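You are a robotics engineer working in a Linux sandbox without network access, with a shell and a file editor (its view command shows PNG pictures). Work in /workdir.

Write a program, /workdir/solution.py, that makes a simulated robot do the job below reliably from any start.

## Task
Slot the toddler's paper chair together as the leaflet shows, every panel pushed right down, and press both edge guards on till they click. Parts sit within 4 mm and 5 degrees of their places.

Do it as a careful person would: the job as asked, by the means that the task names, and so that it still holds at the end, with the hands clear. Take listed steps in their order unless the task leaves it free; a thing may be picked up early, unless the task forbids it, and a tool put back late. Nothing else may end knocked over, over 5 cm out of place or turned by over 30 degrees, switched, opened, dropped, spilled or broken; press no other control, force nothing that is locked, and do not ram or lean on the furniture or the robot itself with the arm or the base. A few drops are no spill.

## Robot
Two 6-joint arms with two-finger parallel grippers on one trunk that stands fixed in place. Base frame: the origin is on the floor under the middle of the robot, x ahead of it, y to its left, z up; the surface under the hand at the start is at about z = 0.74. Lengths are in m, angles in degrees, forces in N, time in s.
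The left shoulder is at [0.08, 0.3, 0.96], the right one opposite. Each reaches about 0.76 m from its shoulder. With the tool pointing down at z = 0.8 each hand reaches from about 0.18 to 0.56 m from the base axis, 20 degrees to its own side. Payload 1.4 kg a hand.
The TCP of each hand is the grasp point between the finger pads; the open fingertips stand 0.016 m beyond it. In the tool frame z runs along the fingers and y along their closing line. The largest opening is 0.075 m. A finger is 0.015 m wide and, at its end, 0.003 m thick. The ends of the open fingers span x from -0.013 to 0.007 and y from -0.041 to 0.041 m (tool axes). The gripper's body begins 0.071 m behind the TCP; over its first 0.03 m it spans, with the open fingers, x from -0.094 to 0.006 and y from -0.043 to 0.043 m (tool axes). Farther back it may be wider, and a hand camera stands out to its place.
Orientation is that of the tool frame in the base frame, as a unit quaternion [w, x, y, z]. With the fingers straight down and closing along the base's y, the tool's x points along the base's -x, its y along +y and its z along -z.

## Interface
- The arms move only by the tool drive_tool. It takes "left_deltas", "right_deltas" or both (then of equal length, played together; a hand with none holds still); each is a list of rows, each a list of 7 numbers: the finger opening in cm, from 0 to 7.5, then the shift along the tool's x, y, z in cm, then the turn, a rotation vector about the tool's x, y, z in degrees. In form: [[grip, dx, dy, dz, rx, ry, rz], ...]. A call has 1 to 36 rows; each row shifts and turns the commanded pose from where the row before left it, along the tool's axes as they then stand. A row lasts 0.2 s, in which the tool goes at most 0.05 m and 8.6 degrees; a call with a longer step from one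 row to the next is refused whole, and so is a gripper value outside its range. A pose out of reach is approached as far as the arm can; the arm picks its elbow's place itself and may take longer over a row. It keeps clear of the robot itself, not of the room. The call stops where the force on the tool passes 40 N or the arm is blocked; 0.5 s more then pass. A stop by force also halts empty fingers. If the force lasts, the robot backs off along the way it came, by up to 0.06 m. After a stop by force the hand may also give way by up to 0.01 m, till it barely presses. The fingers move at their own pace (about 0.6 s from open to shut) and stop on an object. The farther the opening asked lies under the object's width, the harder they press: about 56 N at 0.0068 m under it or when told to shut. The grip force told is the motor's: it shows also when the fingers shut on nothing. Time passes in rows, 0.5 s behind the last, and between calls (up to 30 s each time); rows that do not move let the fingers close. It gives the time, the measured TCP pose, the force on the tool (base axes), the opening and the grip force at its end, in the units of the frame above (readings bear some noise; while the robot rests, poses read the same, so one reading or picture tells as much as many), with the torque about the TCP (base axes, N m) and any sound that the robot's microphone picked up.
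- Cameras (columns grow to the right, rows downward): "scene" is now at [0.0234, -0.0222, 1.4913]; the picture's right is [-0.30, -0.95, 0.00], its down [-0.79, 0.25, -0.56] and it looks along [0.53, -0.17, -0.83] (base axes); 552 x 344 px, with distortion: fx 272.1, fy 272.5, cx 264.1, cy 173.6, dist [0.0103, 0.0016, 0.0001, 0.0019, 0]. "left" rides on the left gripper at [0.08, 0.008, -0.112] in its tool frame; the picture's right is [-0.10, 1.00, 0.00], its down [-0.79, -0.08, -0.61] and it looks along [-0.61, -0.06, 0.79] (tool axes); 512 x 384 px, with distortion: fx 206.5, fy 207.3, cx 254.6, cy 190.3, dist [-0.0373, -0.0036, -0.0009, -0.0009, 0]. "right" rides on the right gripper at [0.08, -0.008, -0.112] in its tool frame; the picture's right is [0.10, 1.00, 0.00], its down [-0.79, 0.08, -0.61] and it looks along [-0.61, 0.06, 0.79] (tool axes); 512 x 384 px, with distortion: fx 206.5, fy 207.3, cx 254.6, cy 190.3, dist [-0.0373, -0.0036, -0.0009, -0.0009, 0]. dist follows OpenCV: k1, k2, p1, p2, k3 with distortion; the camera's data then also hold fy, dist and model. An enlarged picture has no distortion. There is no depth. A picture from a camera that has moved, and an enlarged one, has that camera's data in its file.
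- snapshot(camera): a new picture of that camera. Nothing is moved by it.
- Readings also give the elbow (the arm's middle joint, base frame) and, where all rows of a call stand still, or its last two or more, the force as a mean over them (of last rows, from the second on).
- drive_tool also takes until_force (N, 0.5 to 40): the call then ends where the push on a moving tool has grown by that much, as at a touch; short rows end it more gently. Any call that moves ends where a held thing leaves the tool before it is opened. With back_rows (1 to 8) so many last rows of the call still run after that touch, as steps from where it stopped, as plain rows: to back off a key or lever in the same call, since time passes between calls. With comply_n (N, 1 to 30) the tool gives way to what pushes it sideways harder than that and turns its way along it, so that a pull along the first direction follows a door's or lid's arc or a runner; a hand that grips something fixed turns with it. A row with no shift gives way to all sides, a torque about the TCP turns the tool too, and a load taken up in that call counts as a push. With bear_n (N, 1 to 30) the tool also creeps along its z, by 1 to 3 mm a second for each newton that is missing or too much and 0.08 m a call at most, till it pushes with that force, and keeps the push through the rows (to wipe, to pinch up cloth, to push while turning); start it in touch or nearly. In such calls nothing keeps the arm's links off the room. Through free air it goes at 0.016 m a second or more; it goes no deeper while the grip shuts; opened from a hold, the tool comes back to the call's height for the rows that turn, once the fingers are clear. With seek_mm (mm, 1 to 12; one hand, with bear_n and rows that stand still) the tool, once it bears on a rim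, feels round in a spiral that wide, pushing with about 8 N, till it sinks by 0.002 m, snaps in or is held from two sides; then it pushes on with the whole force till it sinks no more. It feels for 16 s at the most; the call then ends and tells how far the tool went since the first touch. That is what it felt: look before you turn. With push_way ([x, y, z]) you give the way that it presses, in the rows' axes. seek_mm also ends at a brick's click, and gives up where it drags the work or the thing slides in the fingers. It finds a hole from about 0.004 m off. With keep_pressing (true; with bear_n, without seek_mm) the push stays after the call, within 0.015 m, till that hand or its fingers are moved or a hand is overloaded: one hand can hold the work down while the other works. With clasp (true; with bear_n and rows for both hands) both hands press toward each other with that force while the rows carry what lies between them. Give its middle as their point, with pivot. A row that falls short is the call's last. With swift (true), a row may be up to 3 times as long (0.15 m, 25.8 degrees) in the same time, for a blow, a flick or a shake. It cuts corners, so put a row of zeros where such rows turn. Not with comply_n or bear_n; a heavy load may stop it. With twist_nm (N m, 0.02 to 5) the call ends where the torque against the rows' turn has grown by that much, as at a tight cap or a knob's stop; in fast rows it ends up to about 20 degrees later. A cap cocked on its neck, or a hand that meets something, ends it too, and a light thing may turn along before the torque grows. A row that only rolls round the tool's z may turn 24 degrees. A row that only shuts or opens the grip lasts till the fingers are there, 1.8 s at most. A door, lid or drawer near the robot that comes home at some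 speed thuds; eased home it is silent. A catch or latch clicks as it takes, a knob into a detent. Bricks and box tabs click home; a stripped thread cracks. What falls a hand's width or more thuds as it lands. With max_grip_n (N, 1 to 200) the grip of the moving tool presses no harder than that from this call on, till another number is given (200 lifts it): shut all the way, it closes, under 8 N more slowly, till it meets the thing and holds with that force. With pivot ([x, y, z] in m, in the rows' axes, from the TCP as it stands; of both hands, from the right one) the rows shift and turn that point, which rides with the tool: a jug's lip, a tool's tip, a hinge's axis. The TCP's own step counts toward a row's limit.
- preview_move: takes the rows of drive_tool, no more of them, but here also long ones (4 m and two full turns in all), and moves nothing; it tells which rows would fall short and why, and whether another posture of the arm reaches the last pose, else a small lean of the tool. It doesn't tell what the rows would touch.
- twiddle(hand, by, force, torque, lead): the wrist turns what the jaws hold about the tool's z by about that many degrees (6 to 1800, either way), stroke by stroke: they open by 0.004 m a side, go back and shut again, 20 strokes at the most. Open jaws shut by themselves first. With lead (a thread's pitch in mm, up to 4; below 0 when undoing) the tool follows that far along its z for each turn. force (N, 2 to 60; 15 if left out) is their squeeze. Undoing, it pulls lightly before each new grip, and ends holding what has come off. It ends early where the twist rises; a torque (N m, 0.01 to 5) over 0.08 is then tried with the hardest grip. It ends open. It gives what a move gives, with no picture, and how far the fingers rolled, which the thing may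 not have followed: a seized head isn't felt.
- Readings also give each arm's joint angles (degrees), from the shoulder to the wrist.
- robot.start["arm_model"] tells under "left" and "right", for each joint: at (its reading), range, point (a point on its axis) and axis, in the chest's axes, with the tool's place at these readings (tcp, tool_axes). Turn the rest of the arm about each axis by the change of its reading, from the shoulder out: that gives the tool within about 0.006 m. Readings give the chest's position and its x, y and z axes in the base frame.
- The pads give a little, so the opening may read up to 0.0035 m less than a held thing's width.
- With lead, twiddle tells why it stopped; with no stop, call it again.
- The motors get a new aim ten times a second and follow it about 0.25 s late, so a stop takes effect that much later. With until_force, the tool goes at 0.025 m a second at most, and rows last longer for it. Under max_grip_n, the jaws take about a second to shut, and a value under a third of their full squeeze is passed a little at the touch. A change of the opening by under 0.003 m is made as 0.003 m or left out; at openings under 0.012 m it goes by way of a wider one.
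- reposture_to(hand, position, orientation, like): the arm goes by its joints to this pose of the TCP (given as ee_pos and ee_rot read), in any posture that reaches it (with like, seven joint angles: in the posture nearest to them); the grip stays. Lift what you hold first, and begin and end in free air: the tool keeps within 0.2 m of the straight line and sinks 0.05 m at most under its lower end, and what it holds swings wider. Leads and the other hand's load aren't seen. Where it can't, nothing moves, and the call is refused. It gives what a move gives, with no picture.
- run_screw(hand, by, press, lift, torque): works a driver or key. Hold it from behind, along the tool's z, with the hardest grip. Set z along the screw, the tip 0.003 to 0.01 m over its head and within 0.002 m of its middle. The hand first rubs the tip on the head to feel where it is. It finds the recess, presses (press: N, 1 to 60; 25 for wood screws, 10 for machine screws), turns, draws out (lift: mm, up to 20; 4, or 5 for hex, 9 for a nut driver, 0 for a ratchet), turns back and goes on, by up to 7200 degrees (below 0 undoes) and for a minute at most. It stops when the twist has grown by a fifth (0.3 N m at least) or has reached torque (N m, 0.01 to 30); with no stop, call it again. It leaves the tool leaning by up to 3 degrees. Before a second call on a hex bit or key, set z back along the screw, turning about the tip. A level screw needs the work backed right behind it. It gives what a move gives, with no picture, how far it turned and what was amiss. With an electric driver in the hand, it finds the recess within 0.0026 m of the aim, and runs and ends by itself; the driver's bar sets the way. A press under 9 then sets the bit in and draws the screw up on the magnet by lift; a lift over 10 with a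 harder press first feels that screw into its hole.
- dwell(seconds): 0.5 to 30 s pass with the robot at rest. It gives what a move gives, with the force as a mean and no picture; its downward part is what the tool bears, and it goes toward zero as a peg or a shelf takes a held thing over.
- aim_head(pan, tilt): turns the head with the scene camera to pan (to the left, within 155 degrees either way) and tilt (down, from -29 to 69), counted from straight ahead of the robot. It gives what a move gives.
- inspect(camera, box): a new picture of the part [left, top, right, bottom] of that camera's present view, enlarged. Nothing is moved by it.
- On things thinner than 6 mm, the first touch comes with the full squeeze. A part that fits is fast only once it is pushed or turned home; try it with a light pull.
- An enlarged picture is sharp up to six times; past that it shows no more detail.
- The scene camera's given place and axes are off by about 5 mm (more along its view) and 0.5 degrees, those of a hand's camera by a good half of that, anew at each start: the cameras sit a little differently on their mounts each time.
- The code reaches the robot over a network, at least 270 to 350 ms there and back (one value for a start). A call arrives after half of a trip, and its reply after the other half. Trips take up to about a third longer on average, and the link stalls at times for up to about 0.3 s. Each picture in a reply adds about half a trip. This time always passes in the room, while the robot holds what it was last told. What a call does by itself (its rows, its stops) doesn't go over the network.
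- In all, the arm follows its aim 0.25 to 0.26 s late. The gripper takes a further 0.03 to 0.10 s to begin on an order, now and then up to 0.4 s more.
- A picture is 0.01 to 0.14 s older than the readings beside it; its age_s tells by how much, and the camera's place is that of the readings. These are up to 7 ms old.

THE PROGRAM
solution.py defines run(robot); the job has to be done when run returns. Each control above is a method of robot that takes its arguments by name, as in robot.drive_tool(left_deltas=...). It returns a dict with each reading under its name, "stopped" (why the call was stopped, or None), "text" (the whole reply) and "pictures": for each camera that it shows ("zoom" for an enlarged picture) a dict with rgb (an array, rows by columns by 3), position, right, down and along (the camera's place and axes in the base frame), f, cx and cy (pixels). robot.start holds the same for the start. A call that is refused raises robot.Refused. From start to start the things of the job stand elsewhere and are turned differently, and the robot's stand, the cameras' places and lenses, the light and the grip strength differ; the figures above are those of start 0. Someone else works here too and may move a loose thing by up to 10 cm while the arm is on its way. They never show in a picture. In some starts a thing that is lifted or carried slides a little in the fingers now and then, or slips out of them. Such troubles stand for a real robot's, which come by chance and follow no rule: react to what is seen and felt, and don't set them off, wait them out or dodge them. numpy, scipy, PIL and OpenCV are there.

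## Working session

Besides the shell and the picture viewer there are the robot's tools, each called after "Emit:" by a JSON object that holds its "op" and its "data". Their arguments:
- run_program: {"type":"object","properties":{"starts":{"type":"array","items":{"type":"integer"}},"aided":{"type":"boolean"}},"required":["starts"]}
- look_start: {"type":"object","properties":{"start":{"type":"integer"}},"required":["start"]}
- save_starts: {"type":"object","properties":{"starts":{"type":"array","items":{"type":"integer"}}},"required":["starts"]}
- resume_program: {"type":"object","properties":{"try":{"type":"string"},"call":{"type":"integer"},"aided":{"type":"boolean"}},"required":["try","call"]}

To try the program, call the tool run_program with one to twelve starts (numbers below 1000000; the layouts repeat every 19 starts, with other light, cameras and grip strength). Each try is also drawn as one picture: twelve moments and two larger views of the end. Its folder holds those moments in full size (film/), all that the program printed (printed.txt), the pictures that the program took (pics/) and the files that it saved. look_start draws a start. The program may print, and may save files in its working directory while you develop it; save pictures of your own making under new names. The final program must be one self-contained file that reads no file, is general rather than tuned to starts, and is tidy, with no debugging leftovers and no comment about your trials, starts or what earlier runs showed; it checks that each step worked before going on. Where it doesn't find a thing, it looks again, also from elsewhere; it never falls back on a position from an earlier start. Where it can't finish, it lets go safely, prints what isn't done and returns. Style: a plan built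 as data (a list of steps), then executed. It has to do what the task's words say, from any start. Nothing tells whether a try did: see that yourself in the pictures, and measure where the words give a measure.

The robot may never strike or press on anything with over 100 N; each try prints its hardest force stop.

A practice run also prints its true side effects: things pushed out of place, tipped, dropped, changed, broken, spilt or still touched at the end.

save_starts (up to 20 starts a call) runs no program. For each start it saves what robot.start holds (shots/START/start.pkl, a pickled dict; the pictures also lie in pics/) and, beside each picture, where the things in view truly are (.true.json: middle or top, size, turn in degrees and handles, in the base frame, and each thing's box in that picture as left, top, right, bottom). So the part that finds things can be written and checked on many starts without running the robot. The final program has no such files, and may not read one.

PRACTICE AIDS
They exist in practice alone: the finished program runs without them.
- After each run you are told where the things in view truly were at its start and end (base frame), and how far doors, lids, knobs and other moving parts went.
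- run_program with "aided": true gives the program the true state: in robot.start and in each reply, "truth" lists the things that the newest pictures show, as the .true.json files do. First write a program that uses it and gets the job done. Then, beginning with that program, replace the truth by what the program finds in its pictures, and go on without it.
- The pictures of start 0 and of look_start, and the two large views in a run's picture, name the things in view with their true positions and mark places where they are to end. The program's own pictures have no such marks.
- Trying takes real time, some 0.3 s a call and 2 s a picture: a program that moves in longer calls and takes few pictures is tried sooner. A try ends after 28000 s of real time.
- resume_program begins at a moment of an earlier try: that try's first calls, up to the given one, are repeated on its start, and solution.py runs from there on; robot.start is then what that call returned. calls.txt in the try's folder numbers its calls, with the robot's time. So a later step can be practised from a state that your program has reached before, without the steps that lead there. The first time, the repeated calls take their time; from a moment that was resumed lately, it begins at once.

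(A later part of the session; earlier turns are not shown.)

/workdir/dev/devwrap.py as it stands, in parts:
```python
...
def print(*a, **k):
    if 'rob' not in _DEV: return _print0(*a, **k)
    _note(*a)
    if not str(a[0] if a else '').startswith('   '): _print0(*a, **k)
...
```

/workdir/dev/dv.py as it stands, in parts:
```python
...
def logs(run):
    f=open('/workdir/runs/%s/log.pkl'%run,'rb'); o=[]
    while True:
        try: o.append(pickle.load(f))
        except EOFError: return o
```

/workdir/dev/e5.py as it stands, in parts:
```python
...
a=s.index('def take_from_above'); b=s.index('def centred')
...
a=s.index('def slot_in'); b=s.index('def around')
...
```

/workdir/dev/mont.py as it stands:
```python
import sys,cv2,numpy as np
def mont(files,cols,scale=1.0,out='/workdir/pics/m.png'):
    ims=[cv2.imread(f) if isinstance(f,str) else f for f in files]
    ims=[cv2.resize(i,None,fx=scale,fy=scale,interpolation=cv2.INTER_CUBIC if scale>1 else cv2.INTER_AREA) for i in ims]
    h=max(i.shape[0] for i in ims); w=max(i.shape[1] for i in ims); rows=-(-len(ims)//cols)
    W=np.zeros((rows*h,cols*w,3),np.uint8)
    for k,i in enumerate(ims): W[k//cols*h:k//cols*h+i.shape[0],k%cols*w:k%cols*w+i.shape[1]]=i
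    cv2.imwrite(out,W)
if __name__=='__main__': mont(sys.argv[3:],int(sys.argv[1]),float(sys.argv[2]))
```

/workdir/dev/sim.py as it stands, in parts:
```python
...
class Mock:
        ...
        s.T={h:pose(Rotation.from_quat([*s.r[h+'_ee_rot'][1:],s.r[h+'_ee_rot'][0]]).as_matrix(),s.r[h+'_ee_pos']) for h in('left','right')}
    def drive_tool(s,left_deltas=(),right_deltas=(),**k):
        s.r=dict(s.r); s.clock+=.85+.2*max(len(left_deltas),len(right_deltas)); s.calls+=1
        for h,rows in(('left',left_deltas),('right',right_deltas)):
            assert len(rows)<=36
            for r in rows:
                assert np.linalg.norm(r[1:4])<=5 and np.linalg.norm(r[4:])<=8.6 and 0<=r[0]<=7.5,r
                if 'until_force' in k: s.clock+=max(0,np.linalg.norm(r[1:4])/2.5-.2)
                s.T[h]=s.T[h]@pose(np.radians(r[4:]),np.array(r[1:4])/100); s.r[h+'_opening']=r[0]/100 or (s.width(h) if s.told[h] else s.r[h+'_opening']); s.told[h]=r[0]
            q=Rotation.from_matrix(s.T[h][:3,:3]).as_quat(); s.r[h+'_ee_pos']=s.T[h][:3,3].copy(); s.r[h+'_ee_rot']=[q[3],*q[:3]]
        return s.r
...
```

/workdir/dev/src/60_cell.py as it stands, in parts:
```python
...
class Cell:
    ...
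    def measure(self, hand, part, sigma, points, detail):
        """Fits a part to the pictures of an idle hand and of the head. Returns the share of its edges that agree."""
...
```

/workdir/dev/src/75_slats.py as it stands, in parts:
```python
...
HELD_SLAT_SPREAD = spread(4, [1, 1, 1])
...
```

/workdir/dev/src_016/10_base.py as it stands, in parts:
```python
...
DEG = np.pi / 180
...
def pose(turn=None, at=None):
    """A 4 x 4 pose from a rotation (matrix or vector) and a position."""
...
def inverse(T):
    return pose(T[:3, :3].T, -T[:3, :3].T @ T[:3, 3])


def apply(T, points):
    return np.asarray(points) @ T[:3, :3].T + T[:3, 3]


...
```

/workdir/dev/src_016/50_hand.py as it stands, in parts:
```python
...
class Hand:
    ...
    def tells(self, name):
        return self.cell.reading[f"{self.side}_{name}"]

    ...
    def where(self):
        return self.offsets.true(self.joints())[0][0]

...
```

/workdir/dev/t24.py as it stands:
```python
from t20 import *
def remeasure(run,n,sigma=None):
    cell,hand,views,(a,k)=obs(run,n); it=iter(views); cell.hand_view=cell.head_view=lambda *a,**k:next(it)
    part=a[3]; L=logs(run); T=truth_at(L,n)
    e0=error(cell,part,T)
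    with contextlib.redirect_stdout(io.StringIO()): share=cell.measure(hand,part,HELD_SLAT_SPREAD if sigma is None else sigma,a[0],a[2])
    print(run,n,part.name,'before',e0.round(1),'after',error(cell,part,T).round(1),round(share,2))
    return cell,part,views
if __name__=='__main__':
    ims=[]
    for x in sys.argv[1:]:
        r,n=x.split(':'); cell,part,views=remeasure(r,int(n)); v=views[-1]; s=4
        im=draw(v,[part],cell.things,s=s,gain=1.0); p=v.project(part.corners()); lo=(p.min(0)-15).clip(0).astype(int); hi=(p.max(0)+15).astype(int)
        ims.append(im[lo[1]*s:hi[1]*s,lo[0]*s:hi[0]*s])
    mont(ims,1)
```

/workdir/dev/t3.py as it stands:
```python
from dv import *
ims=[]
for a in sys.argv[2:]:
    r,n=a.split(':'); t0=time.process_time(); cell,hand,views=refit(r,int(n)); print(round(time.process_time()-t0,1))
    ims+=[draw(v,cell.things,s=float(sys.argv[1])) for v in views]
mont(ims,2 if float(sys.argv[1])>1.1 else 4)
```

```bash
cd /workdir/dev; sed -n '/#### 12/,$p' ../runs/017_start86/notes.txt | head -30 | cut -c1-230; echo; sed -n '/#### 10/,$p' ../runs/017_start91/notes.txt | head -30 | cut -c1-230
```

```text
   #### 12 red slat
   edge grip 11.7 [ 0.    -0.003  0.001] [ 0.    0.98 -0.17]
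obs 450 l hand 3.0 -4.9 3.8 -0.0 -0.0 -0.1 | hold  | all 0.80/660 0.81/312 part 0.90/52 0.78/115 | fr 0.3 -1.0 
obs 454 l hand -1.4 -1.4 1.0 0.0 -0.2 -0.1 | hold  | all 0.77/577 0.85/305 part 0.77/47 0.81/102 | fr -0.4 -0.3
obs 459 l hand 2.0 -1.1 0.1 -0.1 0.1 0.0 | hold -1.4 -0.5 0.4 0.3 -0.2 0.0 | all 0.81/601 0.89/207 part 0.81/47 0.79/100 | fr -0.0 -0.5
obs 462 l hand 5.4 -1.9 1.0 1.1 0.3 -0.1 | hold -0.8 -0.8 1.0 -0.2 0.1 0.3 | all 0.84/443 0.86/175 part 0.78/46 0.99/90 | fr -0.7 2.2 
obs 465 r hand -2.3 3.8 -2.5 -0.2 -0.0 0.2 | hold  | all 0.79/403 0.95/207 part 0.96/78 0.99/85 | fr 0.1 -0.2 
obs 471 r hand -0.9 -0.4 0.0 0.1 0.0 -0.0 | hold  | all 0.77/382 0.97/195 part 0.95/57 0.99/82 | fr 0.0 -0.0 
   watch left [-11. 155.  46.] [  11.  -10.  118.   11.   34. -110.] 0.8 20
obs 483 l hand 3.6 -0.8 2.0 -0.2 -0.7 -0.3 | hold  | all 0.74/1203 0.84/981 part 0.11/38 0.00/57 | fr 0.6 0.2 -
   measured 0.82 ['0.81/42', '0.68/57', '0.98/52']
obs 491 l hand 0.2 0.0 -0.0 -0.0 -0.0 0.0 | hold  | all 0.72/1185 0.87/954 part 0.35/72 0.93/57 | fr 0.0 -0.2 
   measured 0.88 ['0.67/27', '0.91/45', '0.96/57']
obs 497 l hand 0.2 -0.0 -0.1 -0.0 0.0 -0.0 | hold  | all 0.75/1191 0.88/927 part 0.53/73 0.92/64 | fr -0.0 -0.0
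   measured 0.92 ['0.70/27', '0.93/46', '1.00/63']
   lowered 72 [ 0.1 -0.2 72.6  0.2 -0.1 -0.1]
   lowered 52 [-0.1 -1.2 53.2 -0.4  0.3 -0.1]
   lowered 36 [ 1.   0.2 35.3 -0.2 -0.3  0.1]
   lowered 34 [-1.   0.2 34.1  0.1  0.   0.1]
   loose [-0.7 -1.1 14.8  0.2  0.3  0.1]
obs 508 l hand 0.3 -0.5 0.9 0.1 -0.0 -0.1 | hold  | all 0.72/969 0.79/739 part 0.43/126 0.27/64 | fr -22.6 -0.
   measured 0.74 ['0.72/40', '0.64/72', '0.84/76']
   seated 0.74 [-1.1  0.8  6.1 -1.  -0.3  0.1]
obs 512 r hand 0.0 0.0 0.0 0.0 0.0 0.0 | hold  | all 0.12/181 0.58/1041 part 0.00/0 0.00/0 | fr 20.3 3.3 
red slat: the frame is not where it was
call 513 drive_tool ['stopped in row 1 (right hand): the held thing left the tool; the commanded pose is now the measured one']
   watch left [ -3. 189.  98.] [  14.   -6.   98.   28.   35. -104.] 0.1 20
obs 523 l hand 1.6 -1.3 -2.0 -0.1 0.1 -0.2 | hold  | all 0.66/1446 0.83/1172 part 0.26/141 0.31/105 | fr -0.3 0.1 
   measured 0.39 ['0.56/55', '0.34/77', '0.33/109']
   seated 0.39 [-10.1  -0.8   7.    0.7   0.1  -0. ]

   #### 10 green slat
   edge grip 12.0 [0. 0. 0.] [ 0.    0.94 -0.34]
obs 352 l hand -6.1 7.6 -4.2 -0.3 -0.2 -0.3 | hold  | all 0.87/591 0.90/614 part 0.89/75 0.95/106 | fr -0.0 -0.3
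obs 356 l hand 0.6 -1.3 0.2 0.3 -0.0 0.1 | hold  | all 0.80/505 0.91/592 part 0.89/56 0.96/95 | fr 0.1 0.1 0
call 360 drive_tool ['stopped in row 4 (left hand): the held thing left the tool; the commanded pose is now the measured one']
green slat: the green slat slipped out of the left hand
green slat: the green slat is not found
   edge grip 12.0 [0. 0. 0.] [ 0.    0.94 -0.34]
obs 375 l hand -0.5 -0.5 0.6 0.0 -0.3 -0.5 | hold  | all 0.68/487 0.84/385 part 0.51/63 0.40/25 | fr 0.1 -0.5 
green slat: the green slat is not where it was
   edge grip 12.0 [0. 0. 0.] [ 0.    0.94 -0.34]
obs 385 l hand 0.0 0.3 0.2 -0.1 -0.1 -0.2 | hold  | all 0.69/438 0.88/322 part 0.64/53 0.00/0 | fr -0.0 -0.5
obs 388 l hand 0.1 0.2 0.5 -0.0 0.1 -0.1 | hold  | all 0.67/379 0.85/291 part 0.52/54 0.00/0 | fr -0.0 0.1 
call 390 drive_tool ["stopped in row 3 (left hand): the force on the tool changed by as much as was asked; the commanded pose now lies on the row's line, as far along as the tool got"]
green slat: the left hand met something on its way to the green slat
Not done: green slat, yellow slat, red slat, guard, guard, whole chair
TRUE in place 8 worst 1.1 ; off: ['k slat [ 56 405  43] -2 42']
```

View /workdir/runs/017_start86/film.png

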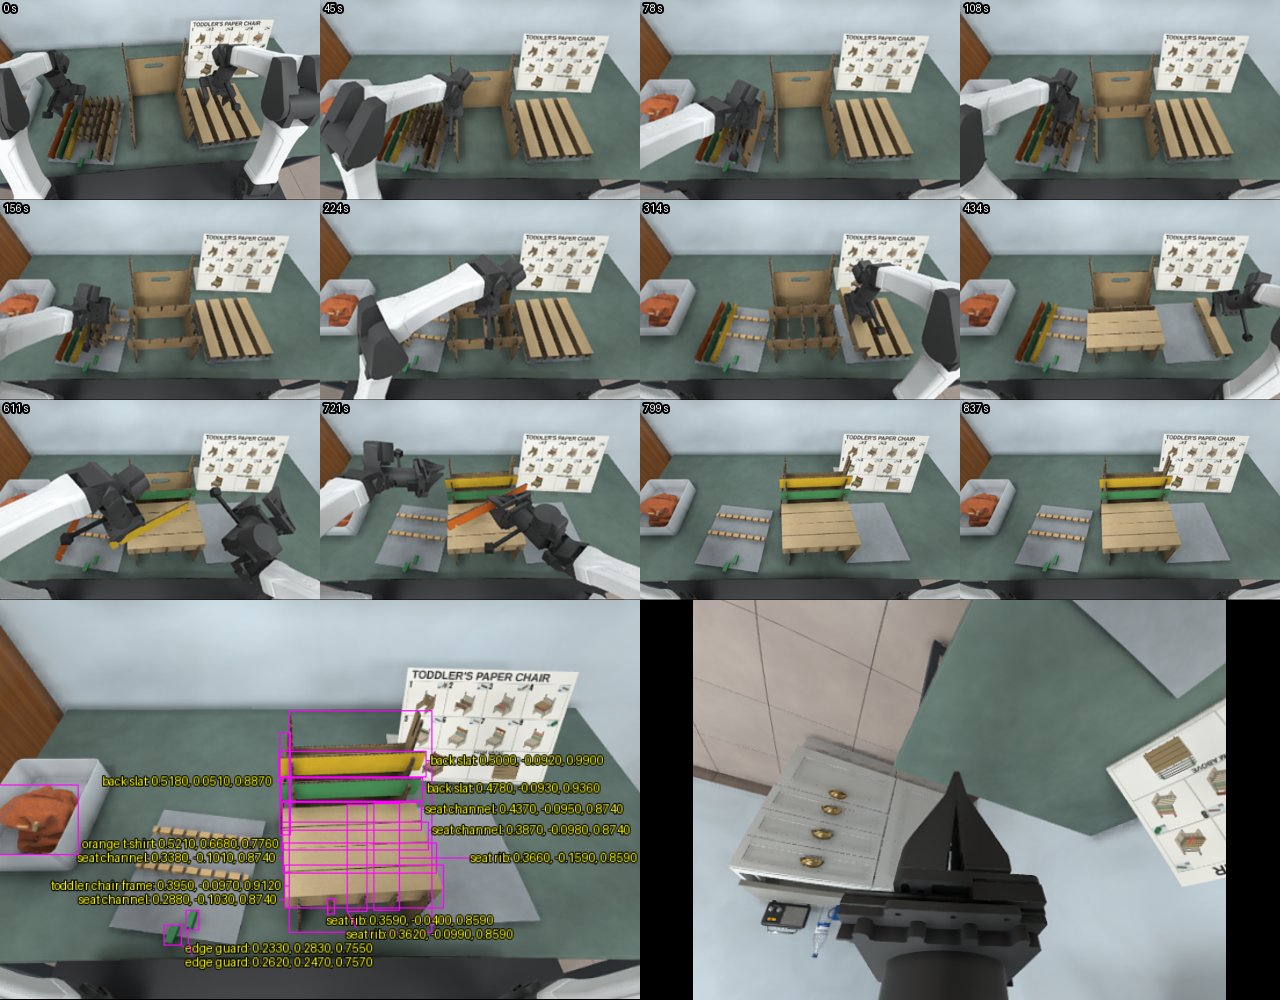

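```bash
cd /workdir/dev; cat > t30.py <<'E'
"""compact trace: t30.py run a b side key"""
from dv import *
run=sys.argv[1]; a,b=map(int,sys.argv[2:4]); side=sys.argv[4]; key=sys.argv[5]; zmin=float(sys.argv[6]) if len(sys.argv)>6 else 0
for n,name,k,r,cmd in logs(run):
    if a<=n<=b and name=='drive_tool':
        T=r.get('truth') or []; f=[t for t in T if 'frame' in t['name']]
        print(n,[(x[0],len(y)) for x,y in k.items() if 'deltas' in x],r['clock'],np.array(r[side+'_ee_pos']),'F',r[side+'_contact_force'],'op',r[side+'_opening'],r[side+'_gripper_force'],
          'fr',[(t['centre'],t['yaw'],t['tilt']) for t in f],[(t['centre'],t['yaw'],t['tilt']) for t in T if key in t['name'] and t['centre'][2]>zmin][-1:],(r['stopped'] or '')[-30:])
E
python3 t30.py 017_start86 492 520 right slat 0.8; P=../runs/017_start86/pics; ls $P | grep png | awk -F_ '$1>=500 && $1<=560' | tr '\n' ' '; grep -n "" ../runs/017_start86/calls.txt | sed -n '500,520p' | cut -c1-120
```

```text
492 [('r', 1)] 738.4 [ 0.543 -0.037  1.112] F [-0.4, -0.1, 0.4] op 0.0504 25.5 fr [([0.396, -0.042, 0.912], -86.0, 0)] [([0.524, -0.034, 1.124], -86.0, 1)] 
493 [('r', 1)] 739.4 [ 0.543 -0.037  1.11 ] F [-0.7, 0.0, 0.3] op 0.0504 25.7 fr [([0.396, -0.042, 0.912], -86.0, 0)] [([0.524, -0.034, 1.122], -87.0, 0)] 
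494 [('r', 1)] 740.5 [ 0.543 -0.037  1.111] F [-0.8, 0.0, 0.7] op 0.0504 25.5 fr [([0.396, -0.042, 0.912], -86.0, 0)] [([0.523, -0.033, 1.123], -86.0, 0)] 
498 [('r', 1)] 744.4 [ 0.542 -0.036  1.104] F [-0.1, 0.0, -1.2] op 0.0504 25.7 fr [([0.396, -0.042, 0.912], -86.0, 0)] [([0.524, -0.033, 1.116], -86.0, 0)] 
499 [('r', 2)] 745.6 [ 0.541 -0.036  1.085] F [-0.3, -1.2, 1.3] op 0.0504 25.0 fr [([0.396, -0.042, 0.912], -86.0, 0)] [([0.523, -0.034, 1.097], -86.0, 1)] 
500 [('r', 1)] 746.7 [ 0.542 -0.037  1.067] F [-0.4, -0.8, 0.6] op 0.0504 25.2 fr [([0.396, -0.042, 0.912], -86.0, 0)] [([0.523, -0.033, 1.079], -86.0, 0)] 
501 [('r', 1)] 747.7 [ 0.542 -0.035  1.065] F [0.4, 0.0, 0.6] op 0.0504 24.9 fr [([0.396, -0.042, 0.912], -86.0, 0)] [([0.524, -0.032, 1.077], -86.0, 0)] 
502 [('r', 1)] 749.3 [ 0.542 -0.036  1.065] F [-0.5, 0.5, 0.4] op 0.0542 0.0 fr [([0.396, -0.042, 0.912], -86.0, 0)] [([0.524, -0.032, 1.075], -86.0, 0)] 
503 [('r', 2)] 750.5 [ 0.541 -0.036  1.046] F [0.8, 0.8, 0.6] op 0.0542 0.6 fr [([0.396, -0.042, 0.912], -86.0, 0)] [([0.523, -0.033, 1.056], -86.0, 1)] 
504 [('r', 3)] 752.0 [ 0.53  -0.041  1.046] F [2.0, 0.3, -1.0] op 0.0574 0.1 fr [([0.389, -0.043, 0.912], -87.0, 0)] [([0.516, -0.037, 1.055], -87.0, 3)] 
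505 [('r', 4)] 753.7 [ 0.495 -0.041  1.044] F [1.4, 1.4, -1.5] op 0.0574 0.2 fr [([0.373, -0.043, 0.912], -88.0, 0)] [([0.5, -0.037, 1.051], -88.0, 3)] 
509 [('l', 28)] 763.7 [ 0.495 -0.041  1.044] F [0.0, 0.2, 0.3] op 0.0574 0.1 fr [([0.373, -0.043, 0.912], -88.0, 0)] [([0.5, -0.037, 1.051], -88.0, 3)] 
510 [('r', 17)] 768.2 [ 0.506 -0.02   1.152] F [-0.7, -0.7, 0.7] op 0.0462 0.2 fr [([0.395, -0.098, 0.912], -87.0, 0)] [([0.521, 0.016, 1.148], -74.0, 67)] 
513 [('r', 3)] 770.6 [ 0.503 -0.044  1.118] F [-0.4, -0.1, -1.0] op 0.0 7.2 fr [([0.395, -0.097, 0.912], -87.0, 0)] [([0.518, 0.051, 0.887], -61.0, 93)] d pose is now the measured one
514 [('r', 18)] 775.2 [ 0.2   -0.604  1.016] F [-0.4, 0.8, -1.2] op 0.0 8.2 fr [([0.395, -0.097, 0.912], -87.0, 0)] [([0.518, 0.051, 0.887], -61.0, 93)] 
520 [('l', 27)] 788.0 [ 0.201 -0.604  1.016] F [0.1, 0.9, 0.5] op 0.0 7.7 fr [([0.395, -0.097, 0.912], -87.0, 0)] [([0.518, 0.051, 0.887], -61.0, 93)] 
504_left.png 505_zoom.png 507_left.png 508_zoom.png 510_right.png 511_zoom.png 516_right.png 517_zoom.png 528_left.png 529_zoom.png 530_zoom.png 536_left.png 537_zoom.png 538_zoom.png 542_left.png 543_zoom.png 544_zoom.png 553_left.png 554_zoom.png 555_zoom.png 559_right.png 560_zoom.png 500:500 746.7 s drive_tool
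501:501 747.7 s drive_tool
502:502 749.3 s drive_tool
503:503 750.5 s drive_tool
504:504 752.0 s drive_tool
505:505 753.7 s drive_tool
506:506 754.0 s snapshot
507:507 754.5 s inspect
508:508 755.1 s inspect
509:509 763.7 s drive_tool
510:510 768.2 s drive_tool
511:511 768.5 s snapshot
512:512 769.0 s inspect
513:513 770.6 s drive_tool
514:514 775.2 s drive_tool
515:515 776.6 s aim_head
516:516 776.9 s snapshot
517:517 777.4 s inspect
518:518 780.1 s inspect
519:519 781.0 s inspect
520:520 788.0 s drive_tool
```

```bash
cd /workdir/dev; python3 t3.py 1.0 017_start86:497 017_start86:508 017_start86:512
```

```text
017_start86 497 0.2 -0.0 -0.1 -0.0 0.0 -0.0 [array([  0.74, 839.  ]), array([  0.76, 352.  ]), array([  0.88, 927.  ])]
1.2
017_start86 508 0.3 -0.5 0.9 0.1 -0.0 -0.1 [array([  0.74, 704.  ]), array([  0.67, 265.  ]), array([  0.79, 739.  ])]
1.5
the frame is not where it was
017_start86 512 0.0 0.0 0.0 0.0 0.0 0.0 [array([  0.12, 181.  ]), array([   0.58, 1041.  ])]
0.8
```

View /workdir/pics/m.png

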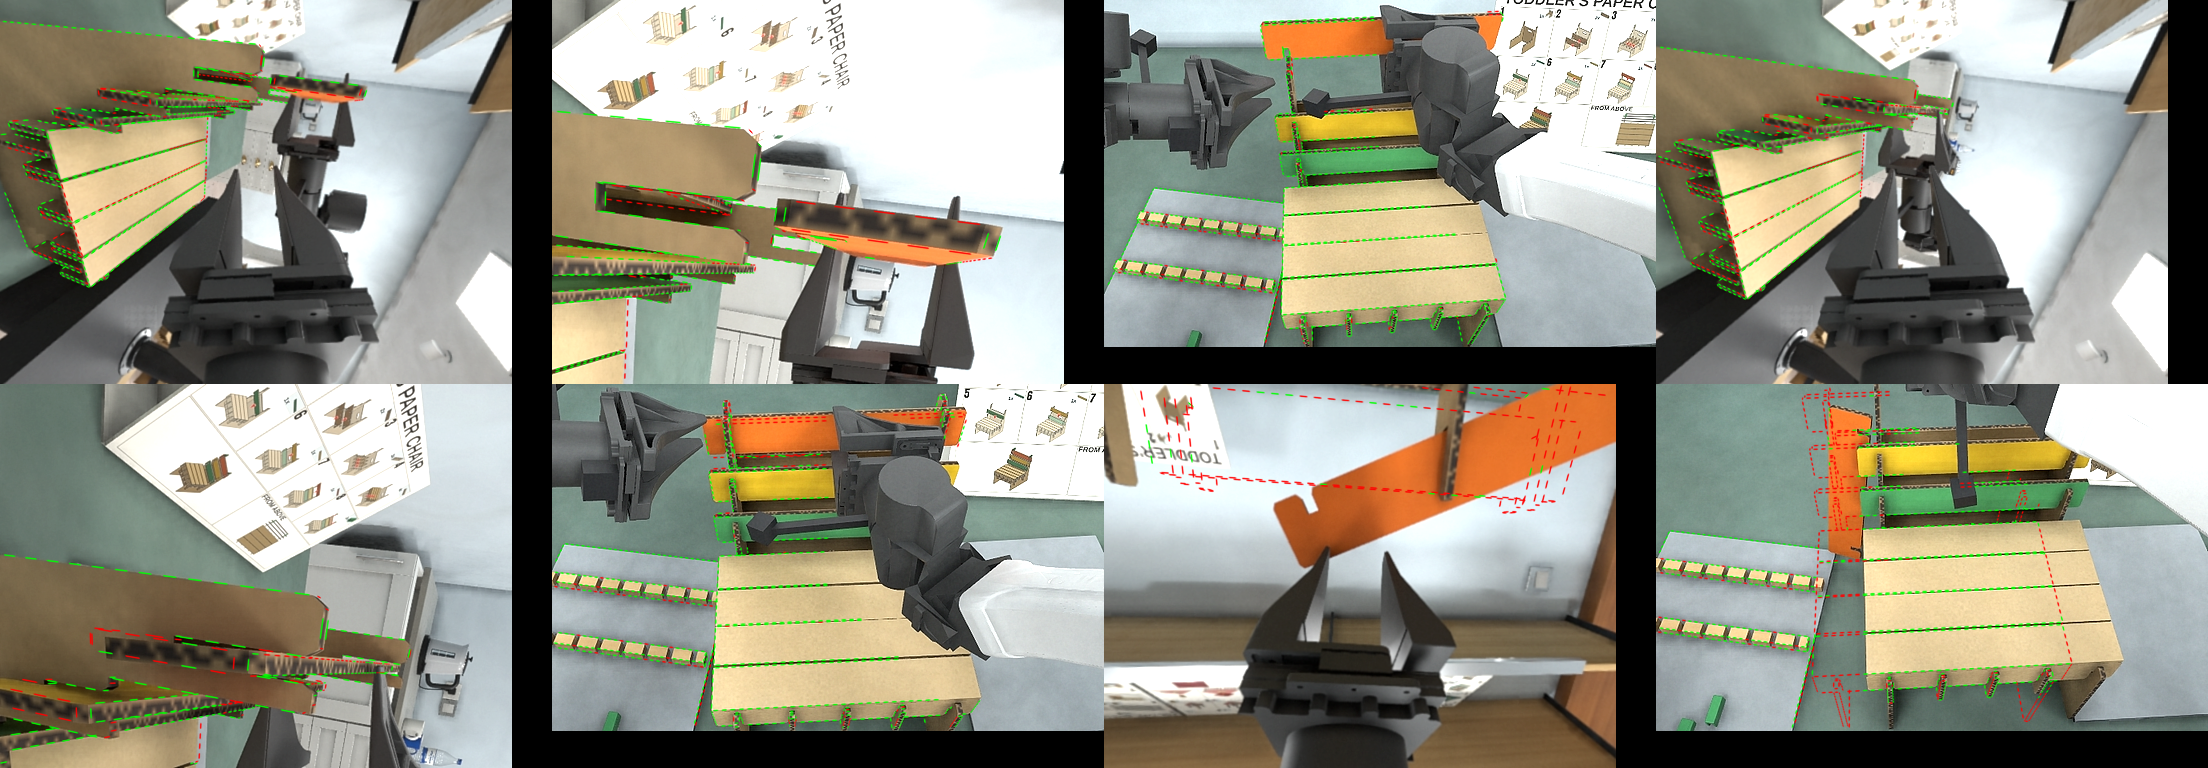

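```bash
cd /workdir/dev; cat > t31.py <<'E'
from dv import *
def T_of(r,s='right'):
    w,*v=r[s+'_ee_rot']; return pose(Rotation.from_quat([*v,w]).as_matrix(),r[s+'_ee_pos'])
for run in sys.argv[1:]:
    L=[l for l in logs(run) if l[1]=='drive_tool']
    for i in range(2,len(L)-1):
        g=[l[2]['right_deltas'][-1][0] if 'right_deltas' in l[2] else None for l in L[i-1:i+2]]
        if None not in g and 5<g[0]<5.7 and abs(g[1]-g[0]-.3)<.01:
            s=''; 
            def tr(l):
                T=l[3].get('truth') or []; f=[t for t in T if 'frame' in t['name']]; sl=[t for t in T if 'slat' in t['name']]
                return np.array(f[0]['centre']) if f else np.zeros(3), max(sl,key=lambda t:t['centre'][2])
            f0,s0=tr(L[i-1]); T0=T_of(L[i-1][3])
            for l in L[i:i+2]:
                f,sl=tr(l); d=(T_of(l[3])-T0)[:3,3]*1e3; c=(l[4][1]-T_of(l[3]))[:3,3]*1e3
                s+=' | d %s lead %s F %s fr %d sl %s t%d'%(d.round().astype(int),c.round().astype(int),l[3]['right_contact_force'],(f-f0)[0]*1e3,((np.array(sl['centre'])-s0['centre'])*1e3).round().astype(int)[::2],sl['tilt'])
            print(run[4:].replace('start',''),L[i][0],'z%.3f'%s0['centre'][2],'F',L[i-1][3]['right_contact_force'][2],s)
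E
python3 t31.py 015_start45 016_start57 016_start66 017_start81 017_start89 017_start86
```

```text
45 400 z0.947 F -0.3  | d [-16  -3  -4] lead [-1  0  3] F [-0.1, 0.8, 0.4] fr 0 sl [ -2 -11] t0 | d [-47 -11  11] lead [-3  1  0] F [1.2, 0.9, -1.1] fr 0 sl [ -2 -11] t0
45 458 z0.997 F 1.2  | d [-16   0  -1] lead [-5 -2 -3] F [1.1, 0.2, 0.2] fr 0 sl [-1 -6] t5 | d [-50   0   4] lead [-5 -2 -2] F [2.2, 0.4, -0.9] fr 0 sl [-2 -7] t0
45 512 z1.058 F 0.3  | d [-15  -2  -7] lead [-1 -2  6] F [-0.4, 0.4, -0.2] fr -1 sl [ -2 -12] t3 | d [-49  -1   5] lead [-1 -4 -1] F [1.2, 1.2, -0.3] fr -1 sl [ -1 -14] t0
57 381 z0.946 F -0.2  | d [-17  -2  -3] lead [-2  0  3] F [0.3, -0.9, 0.1] fr 0 sl [ -1 -10] t0 | d [-51  -2  13] lead [-1 -1  0] F [0.3, -0.6, -0.3] fr 0 sl [ -1 -10] t0
57 433 z1.002 F 0.9  | d [-14  -1  -2] lead [-1  0  2] F [0.0, -0.8, -0.5] fr 0 sl [-2 -6] t5 | d [-49   1   8] lead [-1 -3 -1] F [0.7, -0.3, 0.5] fr 0 sl [ -2 -12] t0
57 492 z1.056 F 0.3  | d [-16   0  -7] lead [-2  0  5] F [0.8, 0.3, -0.5] fr 0 sl [ -2 -11] t3 | d [-51  -1   5] lead [-2  1  0] F [0.6, 0.2, 0.5] fr 0 sl [ -2 -12] t0
66 414 z0.952 F 1.4  | d [-15  -2   2] lead [-4 -1 -5] F [1.8, 1.6, 0.0] fr 0 sl [-3  0] t5 | d [-50  -4   8] lead [-1 -1 -1] F [0.9, 1.7, 0.1] fr 0 sl [-1  0] t0
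81 395 z0.948 F 0.9  | d [-14  -7  -8] lead [-2  1  3] F [0.6, 0.0, 0.5] fr 0 sl [ -1 -12] t0 | d [-46 -15   4] lead [-1  2  3] F [0.5, 0.6, -0.8] fr 0 sl [ -1 -12] t0
81 448 z1.004 F 0.9  | d [-12  -2  -8] lead [-2  0  3] F [1.0, 1.2, -0.9] fr 0 sl [ -2 -12] t5 | d [-46  -3  -3] lead [-2 -1  4] F [0.9, 0.6, 0.5] fr 0 sl [ -2 -14] t0
81 515 z1.056 F 0.8  | d [-15  -2  -7] lead [0 0 4] F [1.4, 0.8, 0.0] fr -1 sl [ -2 -12] t0 | d [-49  -3   0] lead [ 0 -1  3] F [0.2, -0.3, -0.1] fr -1 sl [ -2 -12] t0
89 420 z0.947 F 0.1  | d [-13  -6  -6] lead [-1 -1  3] F [2.1, 0.6, -0.4] fr 0 sl [ -1 -11] t0 | d [-44 -19   5] lead [0 0 3] F [1.2, 0.7, 0.2] fr 0 sl [ -1 -11] t0
89 473 z1.002 F 0.0  | d [-14   0  -5] lead [-1 -1  6] F [0.8, -0.5, -0.1] fr 0 sl [  0 -12] t0 | d [-47   1   4] lead [-2 -2  3] F [0.6, -0.1, -0.7] fr 0 sl [  0 -12] t0
89 530 z1.064 F 0.6  | d [-12   1 -15] lead [-4  1  4] F [0.4, 0.6, -0.2] fr 0 sl [ -2 -19] t3 | d [-47   0 -10] lead [-4  0  4] F [0.7, 1.1, 0.9] fr 0 sl [ -1 -20] t0
86 386 z0.946 F 0.0  | d [-12  -1  -4] lead [-1  0  2] F [1.1, 0.1, 0.0] fr 0 sl [ -1 -10] t0 | d [-46  -3  12] lead [1 0 1] F [1.2, 0.2, -0.1] fr 0 sl [ -1 -10] t0
86 442 z1.003 F -0.2  | d [-16   1  -5] lead [-4  1  2] F [0.3, 0.3, -1.8] fr 0 sl [ -2 -10] t5 | d [-49  -2   6] lead [-4  2 -3] F [1.7, 0.7, 0.2] fr 0 sl [ -2 -13] t0
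86 504 z1.056 F 0.6  | d [-11  -5   0] lead [-4  4 -1] F [2.0, 0.3, -1.0] fr -7 sl [-7 -1] t3 | d [-46  -5  -2] lead [-3  2  4] F [1.4, 1.4, -1.5] fr -23 sl [-23  -5] t3
```

```bash
cd /workdir/dev; python3 - <<'E'
from t24 import *
for run,n in (('017_start86',497),('017_start86',508),('017_start81',511),('017_start81',519)):
    try: cell,hand,views,(a,k)=obs(run,n)
    except Exception as e: print(e); continue
    it=iter(views); cell.hand_view=cell.head_view=lambda *a,**k:next(it)
    cell.measure(hand,a[3],HELD_SLAT_SPREAD,a[0],a[2])
    R=inverse(cell.frame.T)@cell.right.where(); o=cell.right.tells('opening')/2
    print(run,n,'tcp',R[:3,3]*1e3,'z',R[:3,2],'y',R[:3,1],'tips',apply(R,[[0,o,.015],[0,-o,.015]])*1e3,'slat',apply(inverse(cell.frame.T),a[3].T[:3,3])*1e3)
ims=[]
for n in (497,508):
    cell,hand,views,_=obs('017_start86',n); ims.append(views[1].rgb[...,::-1]); ims.append(views[2].rgb[:200,100:450,::-1].repeat(2,0).repeat(2,1))
mont(ims,2,1.5)
E
```

```text
   measured 0.92 ['0.70/27', '0.93/46', '1.00/63']
017_start86 497 tcp [132.057   2.076 387.695] z [ 0.996 -0.021 -0.084] y [ 0.084 -0.003  0.996] tips [[149.116   1.69  411.546]
 [144.884   1.827 361.324]] slat [127.708  -0.641 383.352]
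   measured 0.76 ['0.70/40', '0.67/72', '0.87/76']
017_start86 508 tcp [106.06    4.827 320.4  ] z [ 0.996  0.004 -0.088] y [0.088 0.005 0.996] tips [[123.534   5.03  347.664]
 [118.468   4.752 290.488]] slat [128.433   1.034 310.077]
[Errno 2] No such file or directory: '/workdir/runs/017_start81/obs511.pkl'
   measured 0.82 ['0.70/92', '0.86/100', '0.90/81']
017_start81 519 tcp [ 79.891   1.836 322.862] z [ 0.983  0.005 -0.185] y [0.185 0.001 0.983] tips [[100.017   1.939 348.74 ]
 [ 89.249   1.883 291.443]] slat [127.655  -1.486 304.054]
```

View /workdir/pics/m.png

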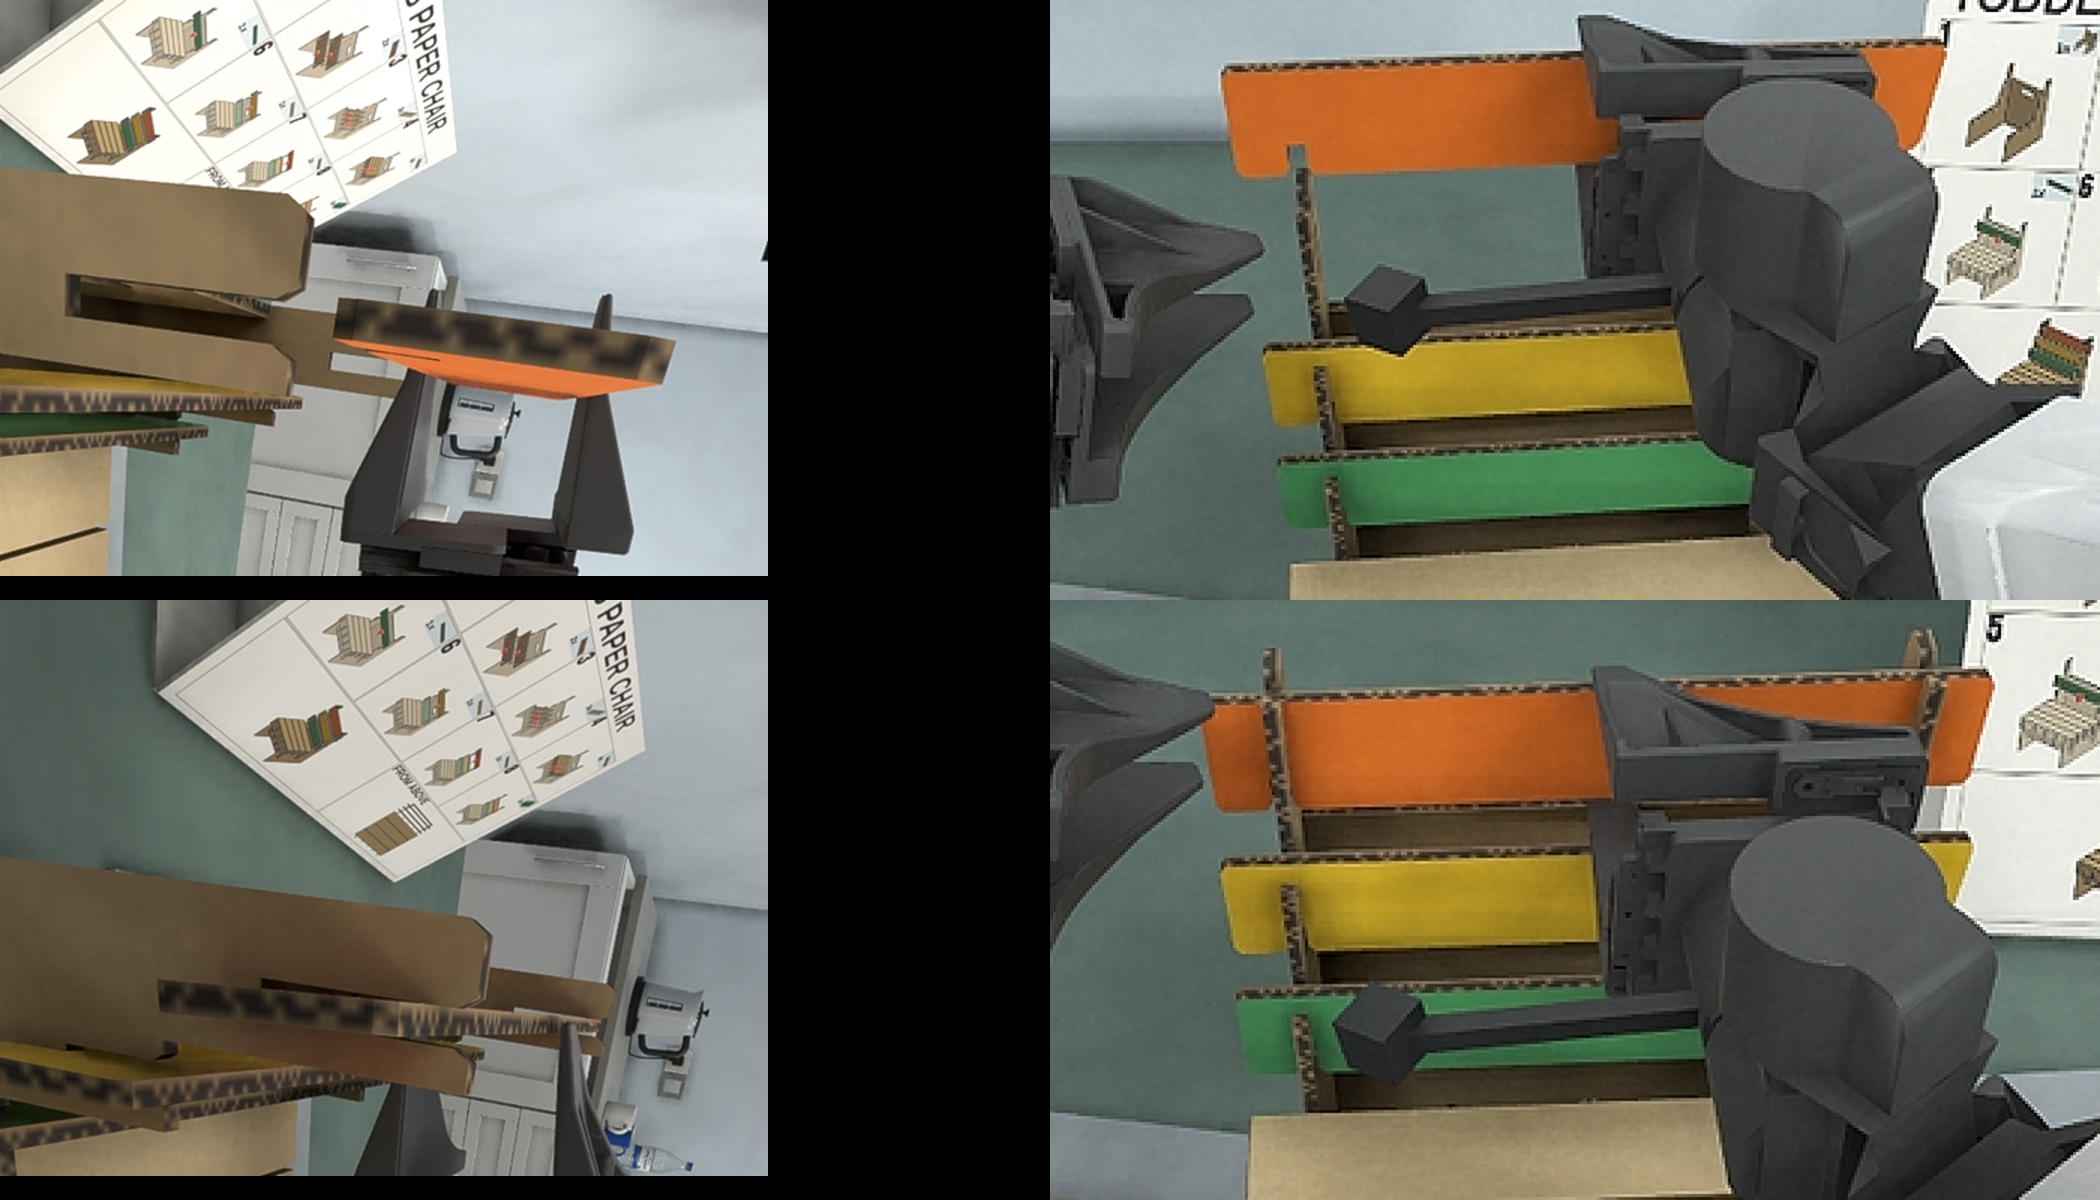

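```bash
cd /workdir/dev; python3 - <<'E'
from dv import *
for n,name,k,r,cmd in logs('017_start91'):
    if 357<=n<=362 or n in (390,394):
        print(n,name,r.get('clock'),r.get('left_ee_pos'),r.get('left_opening'),r.get('left_gripper_force'),r.get('heard'),[(t['centre'],t['yaw'],t['tilt']) for t in r.get('truth') or [] if 'slat' in t['name']])
        if n==360: print(r['text'][:900]); print(k)
for run in ('015_start45','016_start57','016_start66','017_start81','017_start89','017_start86'):
    L=[l for l in logs(run) if l[1]=='drive_tool']; o=[]
    for i in range(2,len(L)-1):
        g=[l[2]['right_deltas'][-1][0] if 'right_deltas' in l[2] else None for l in L[i-1:i+2]]
        if None not in g and 5<g[0]<5.7 and abs(g[1]-g[0]-.3)<.01:
            w,*v=L[i-1][3]['right_ee_rot']; o.append(round(-np.arcsin(Rotation.from_quat([*v,w]).as_matrix()[2,2])/DEG))
    print(run,o)
E
P=../runs/017_start91/pics; ls $P | grep png | tail -32 | tr '\n' ' '
```

```text
357 drive_tool 540.2 [0.4019, 0.2993, 0.7874] 0.0262 0.0 None [([0.455, 0.303, 0.775], 2.0, 0), ([0.456, 0.269, 0.775], 2.0, 0), ([0.453, 0.337, 0.775], 2.0, 0)]
358 drive_tool 541.3 [0.4005, 0.3001, 0.784] 0.0262 0.0 None [([0.455, 0.303, 0.775], 2.0, 0), ([0.456, 0.269, 0.775], 2.0, 0), ([0.453, 0.337, 0.775], 2.0, 0)]
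359 drive_tool 542.6 [0.4001, 0.3006, 0.7838] 0.0051 50.5 None [([0.455, 0.302, 0.775], 3.0, 0), ([0.456, 0.269, 0.775], 2.0, 0), ([0.453, 0.337, 0.775], 2.0, 0)]
360 drive_tool 544.2 [0.4013, 0.2992, 0.8853] 0.0 38.5 None [([0.453, 0.318, 0.783], 2.0, 42), ([0.456, 0.269, 0.775], 2.0, 0), ([0.453, 0.339, 0.775], 2.0, 6)]
clock: 544.2
left_ee_pos: [0.4013, 0.2992, 0.8853]
left_ee_rot: [0.353, -0.027, 0.935, 0.009]
left_contact_force: [-1.3, -0.3, -1.1]
left_torque: [-0.04, -0.05, 0.0]
left_opening: 0.0
left_gripper_force: 38.5
left_joint angles: [1.1, -4.7, 0.0, 139.0, 4.3, 92.8, 3.3]
left_elbow: [0.059, 0.3, 1.223]
right_ee_pos: [0.2013, -0.602, 1.0121]
right_ee_rot: [0.109, 0.53, 0.838, -0.069]
right_contact_force: [0.2, -1.0, -0.2]
right_torque: [0.01, 0.0, -0.01]
right_opening: 0.0586
right_gripper_force: 0.2
right_joint angles: [-65.0, 9.8, 0.0, 85.9, 69.5, 89.9, -0.3]
right_elbow: [0.087, -0.3591, 1.22]
left joints allow a turn about the tool's z of: [120.0, -120.0]
chest position: [0.0, 0.0001, 0.96]
chest axes: [[1.0, 0.0, 0.0], [0.0, 1.0, 0.0], [0.0, 0.0, 1.0]]
head pan, tilt: [0.0, 53.0]
stopped in row 4 (left hand): the held thing left the tool; the commanded pose is now the measured one
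{'left_deltas': [[0.0, -1.7329574222574973, -0.06909024587655188, -1.9279605340812467, 0.029469708895573248, 0.02786607867027118, -0.030634362331829586], [0.0, -1.7374307009647039, -0.05945373592997072, -1.9173363525536613, 0.07182489012426221, 0.009436046705128482, -0.014252309700697992], [0.0, -1.7555976742977375, -0.038247373947208896, -1.9152661643066615, 0.09856075135468645, -0.009258999646628747, -0.01007849745505256], [0.0, -1.7752213113857107, -0.01213047559099345, -1.9237738541612204, 0.10237211669737155, -0.024183793516911037, -0.018566780498498428]]}
361 drive_tool 547.6 [0.4018, 0.2998, 0.9454] 0.0 38.0 None [([0.453, 0.318, 0.783], 2.0, 42), ([0.456, 0.269, 0.775], 2.0, 0), ([0.453, 0.339, 0.775], 2.0, 6)]
362 drive_tool 550.6 [0.2041, 0.6038, 1.0156] 0.0 38.3 None [([0.453, 0.318, 0.783], 2.0, 42), ([0.456, 0.269, 0.775], 2.0, 0), ([0.453, 0.339, 0.775], 2.0, 6)]
390 drive_tool 591.1 [0.3841, 0.2719, 0.8226] 0.0259 0.0 None [([0.453, 0.318, 0.783], 2.0, 42), ([0.456, 0.268, 0.775], 2.0, 1), ([0.453, 0.339, 0.775], 2.0, 6)]
394 snapshot None None None None None [([0.453, 0.318, 0.783], 2.0, 42), ([0.456, 0.269, 0.775], 2.0, 0), ([0.453, 0.339, 0.775], 2.0, 6)]
015_start45 [20, 10, 10]
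016_start57 [21, 11, 11]
016_start66 [18]
017_start81 [21, 11, 11]
017_start89 [17, 8, 7]
017_start86 [25, 11, 6]
358_zoom.png 361_right.png 362_zoom.png 364_right.png 365_zoom.png 373_right.png 374_zoom.png 383_right.png 384_zoom.png 388_left.png 389_zoom.png 392_left.png 393_zoom.png 401_scene.png 402_zoom.png 403_zoom.png 404_zoom.png 406_scene.png 407_zoom.png 408_zoom.png 409_zoom.png 411_left.png 412_zoom.png 416_scene.png 417_zoom.png 418_zoom.png 419_zoom.png 421_left.png 422_zoom.png 424_left.png 425_zoom.png 431_scene.png 
```

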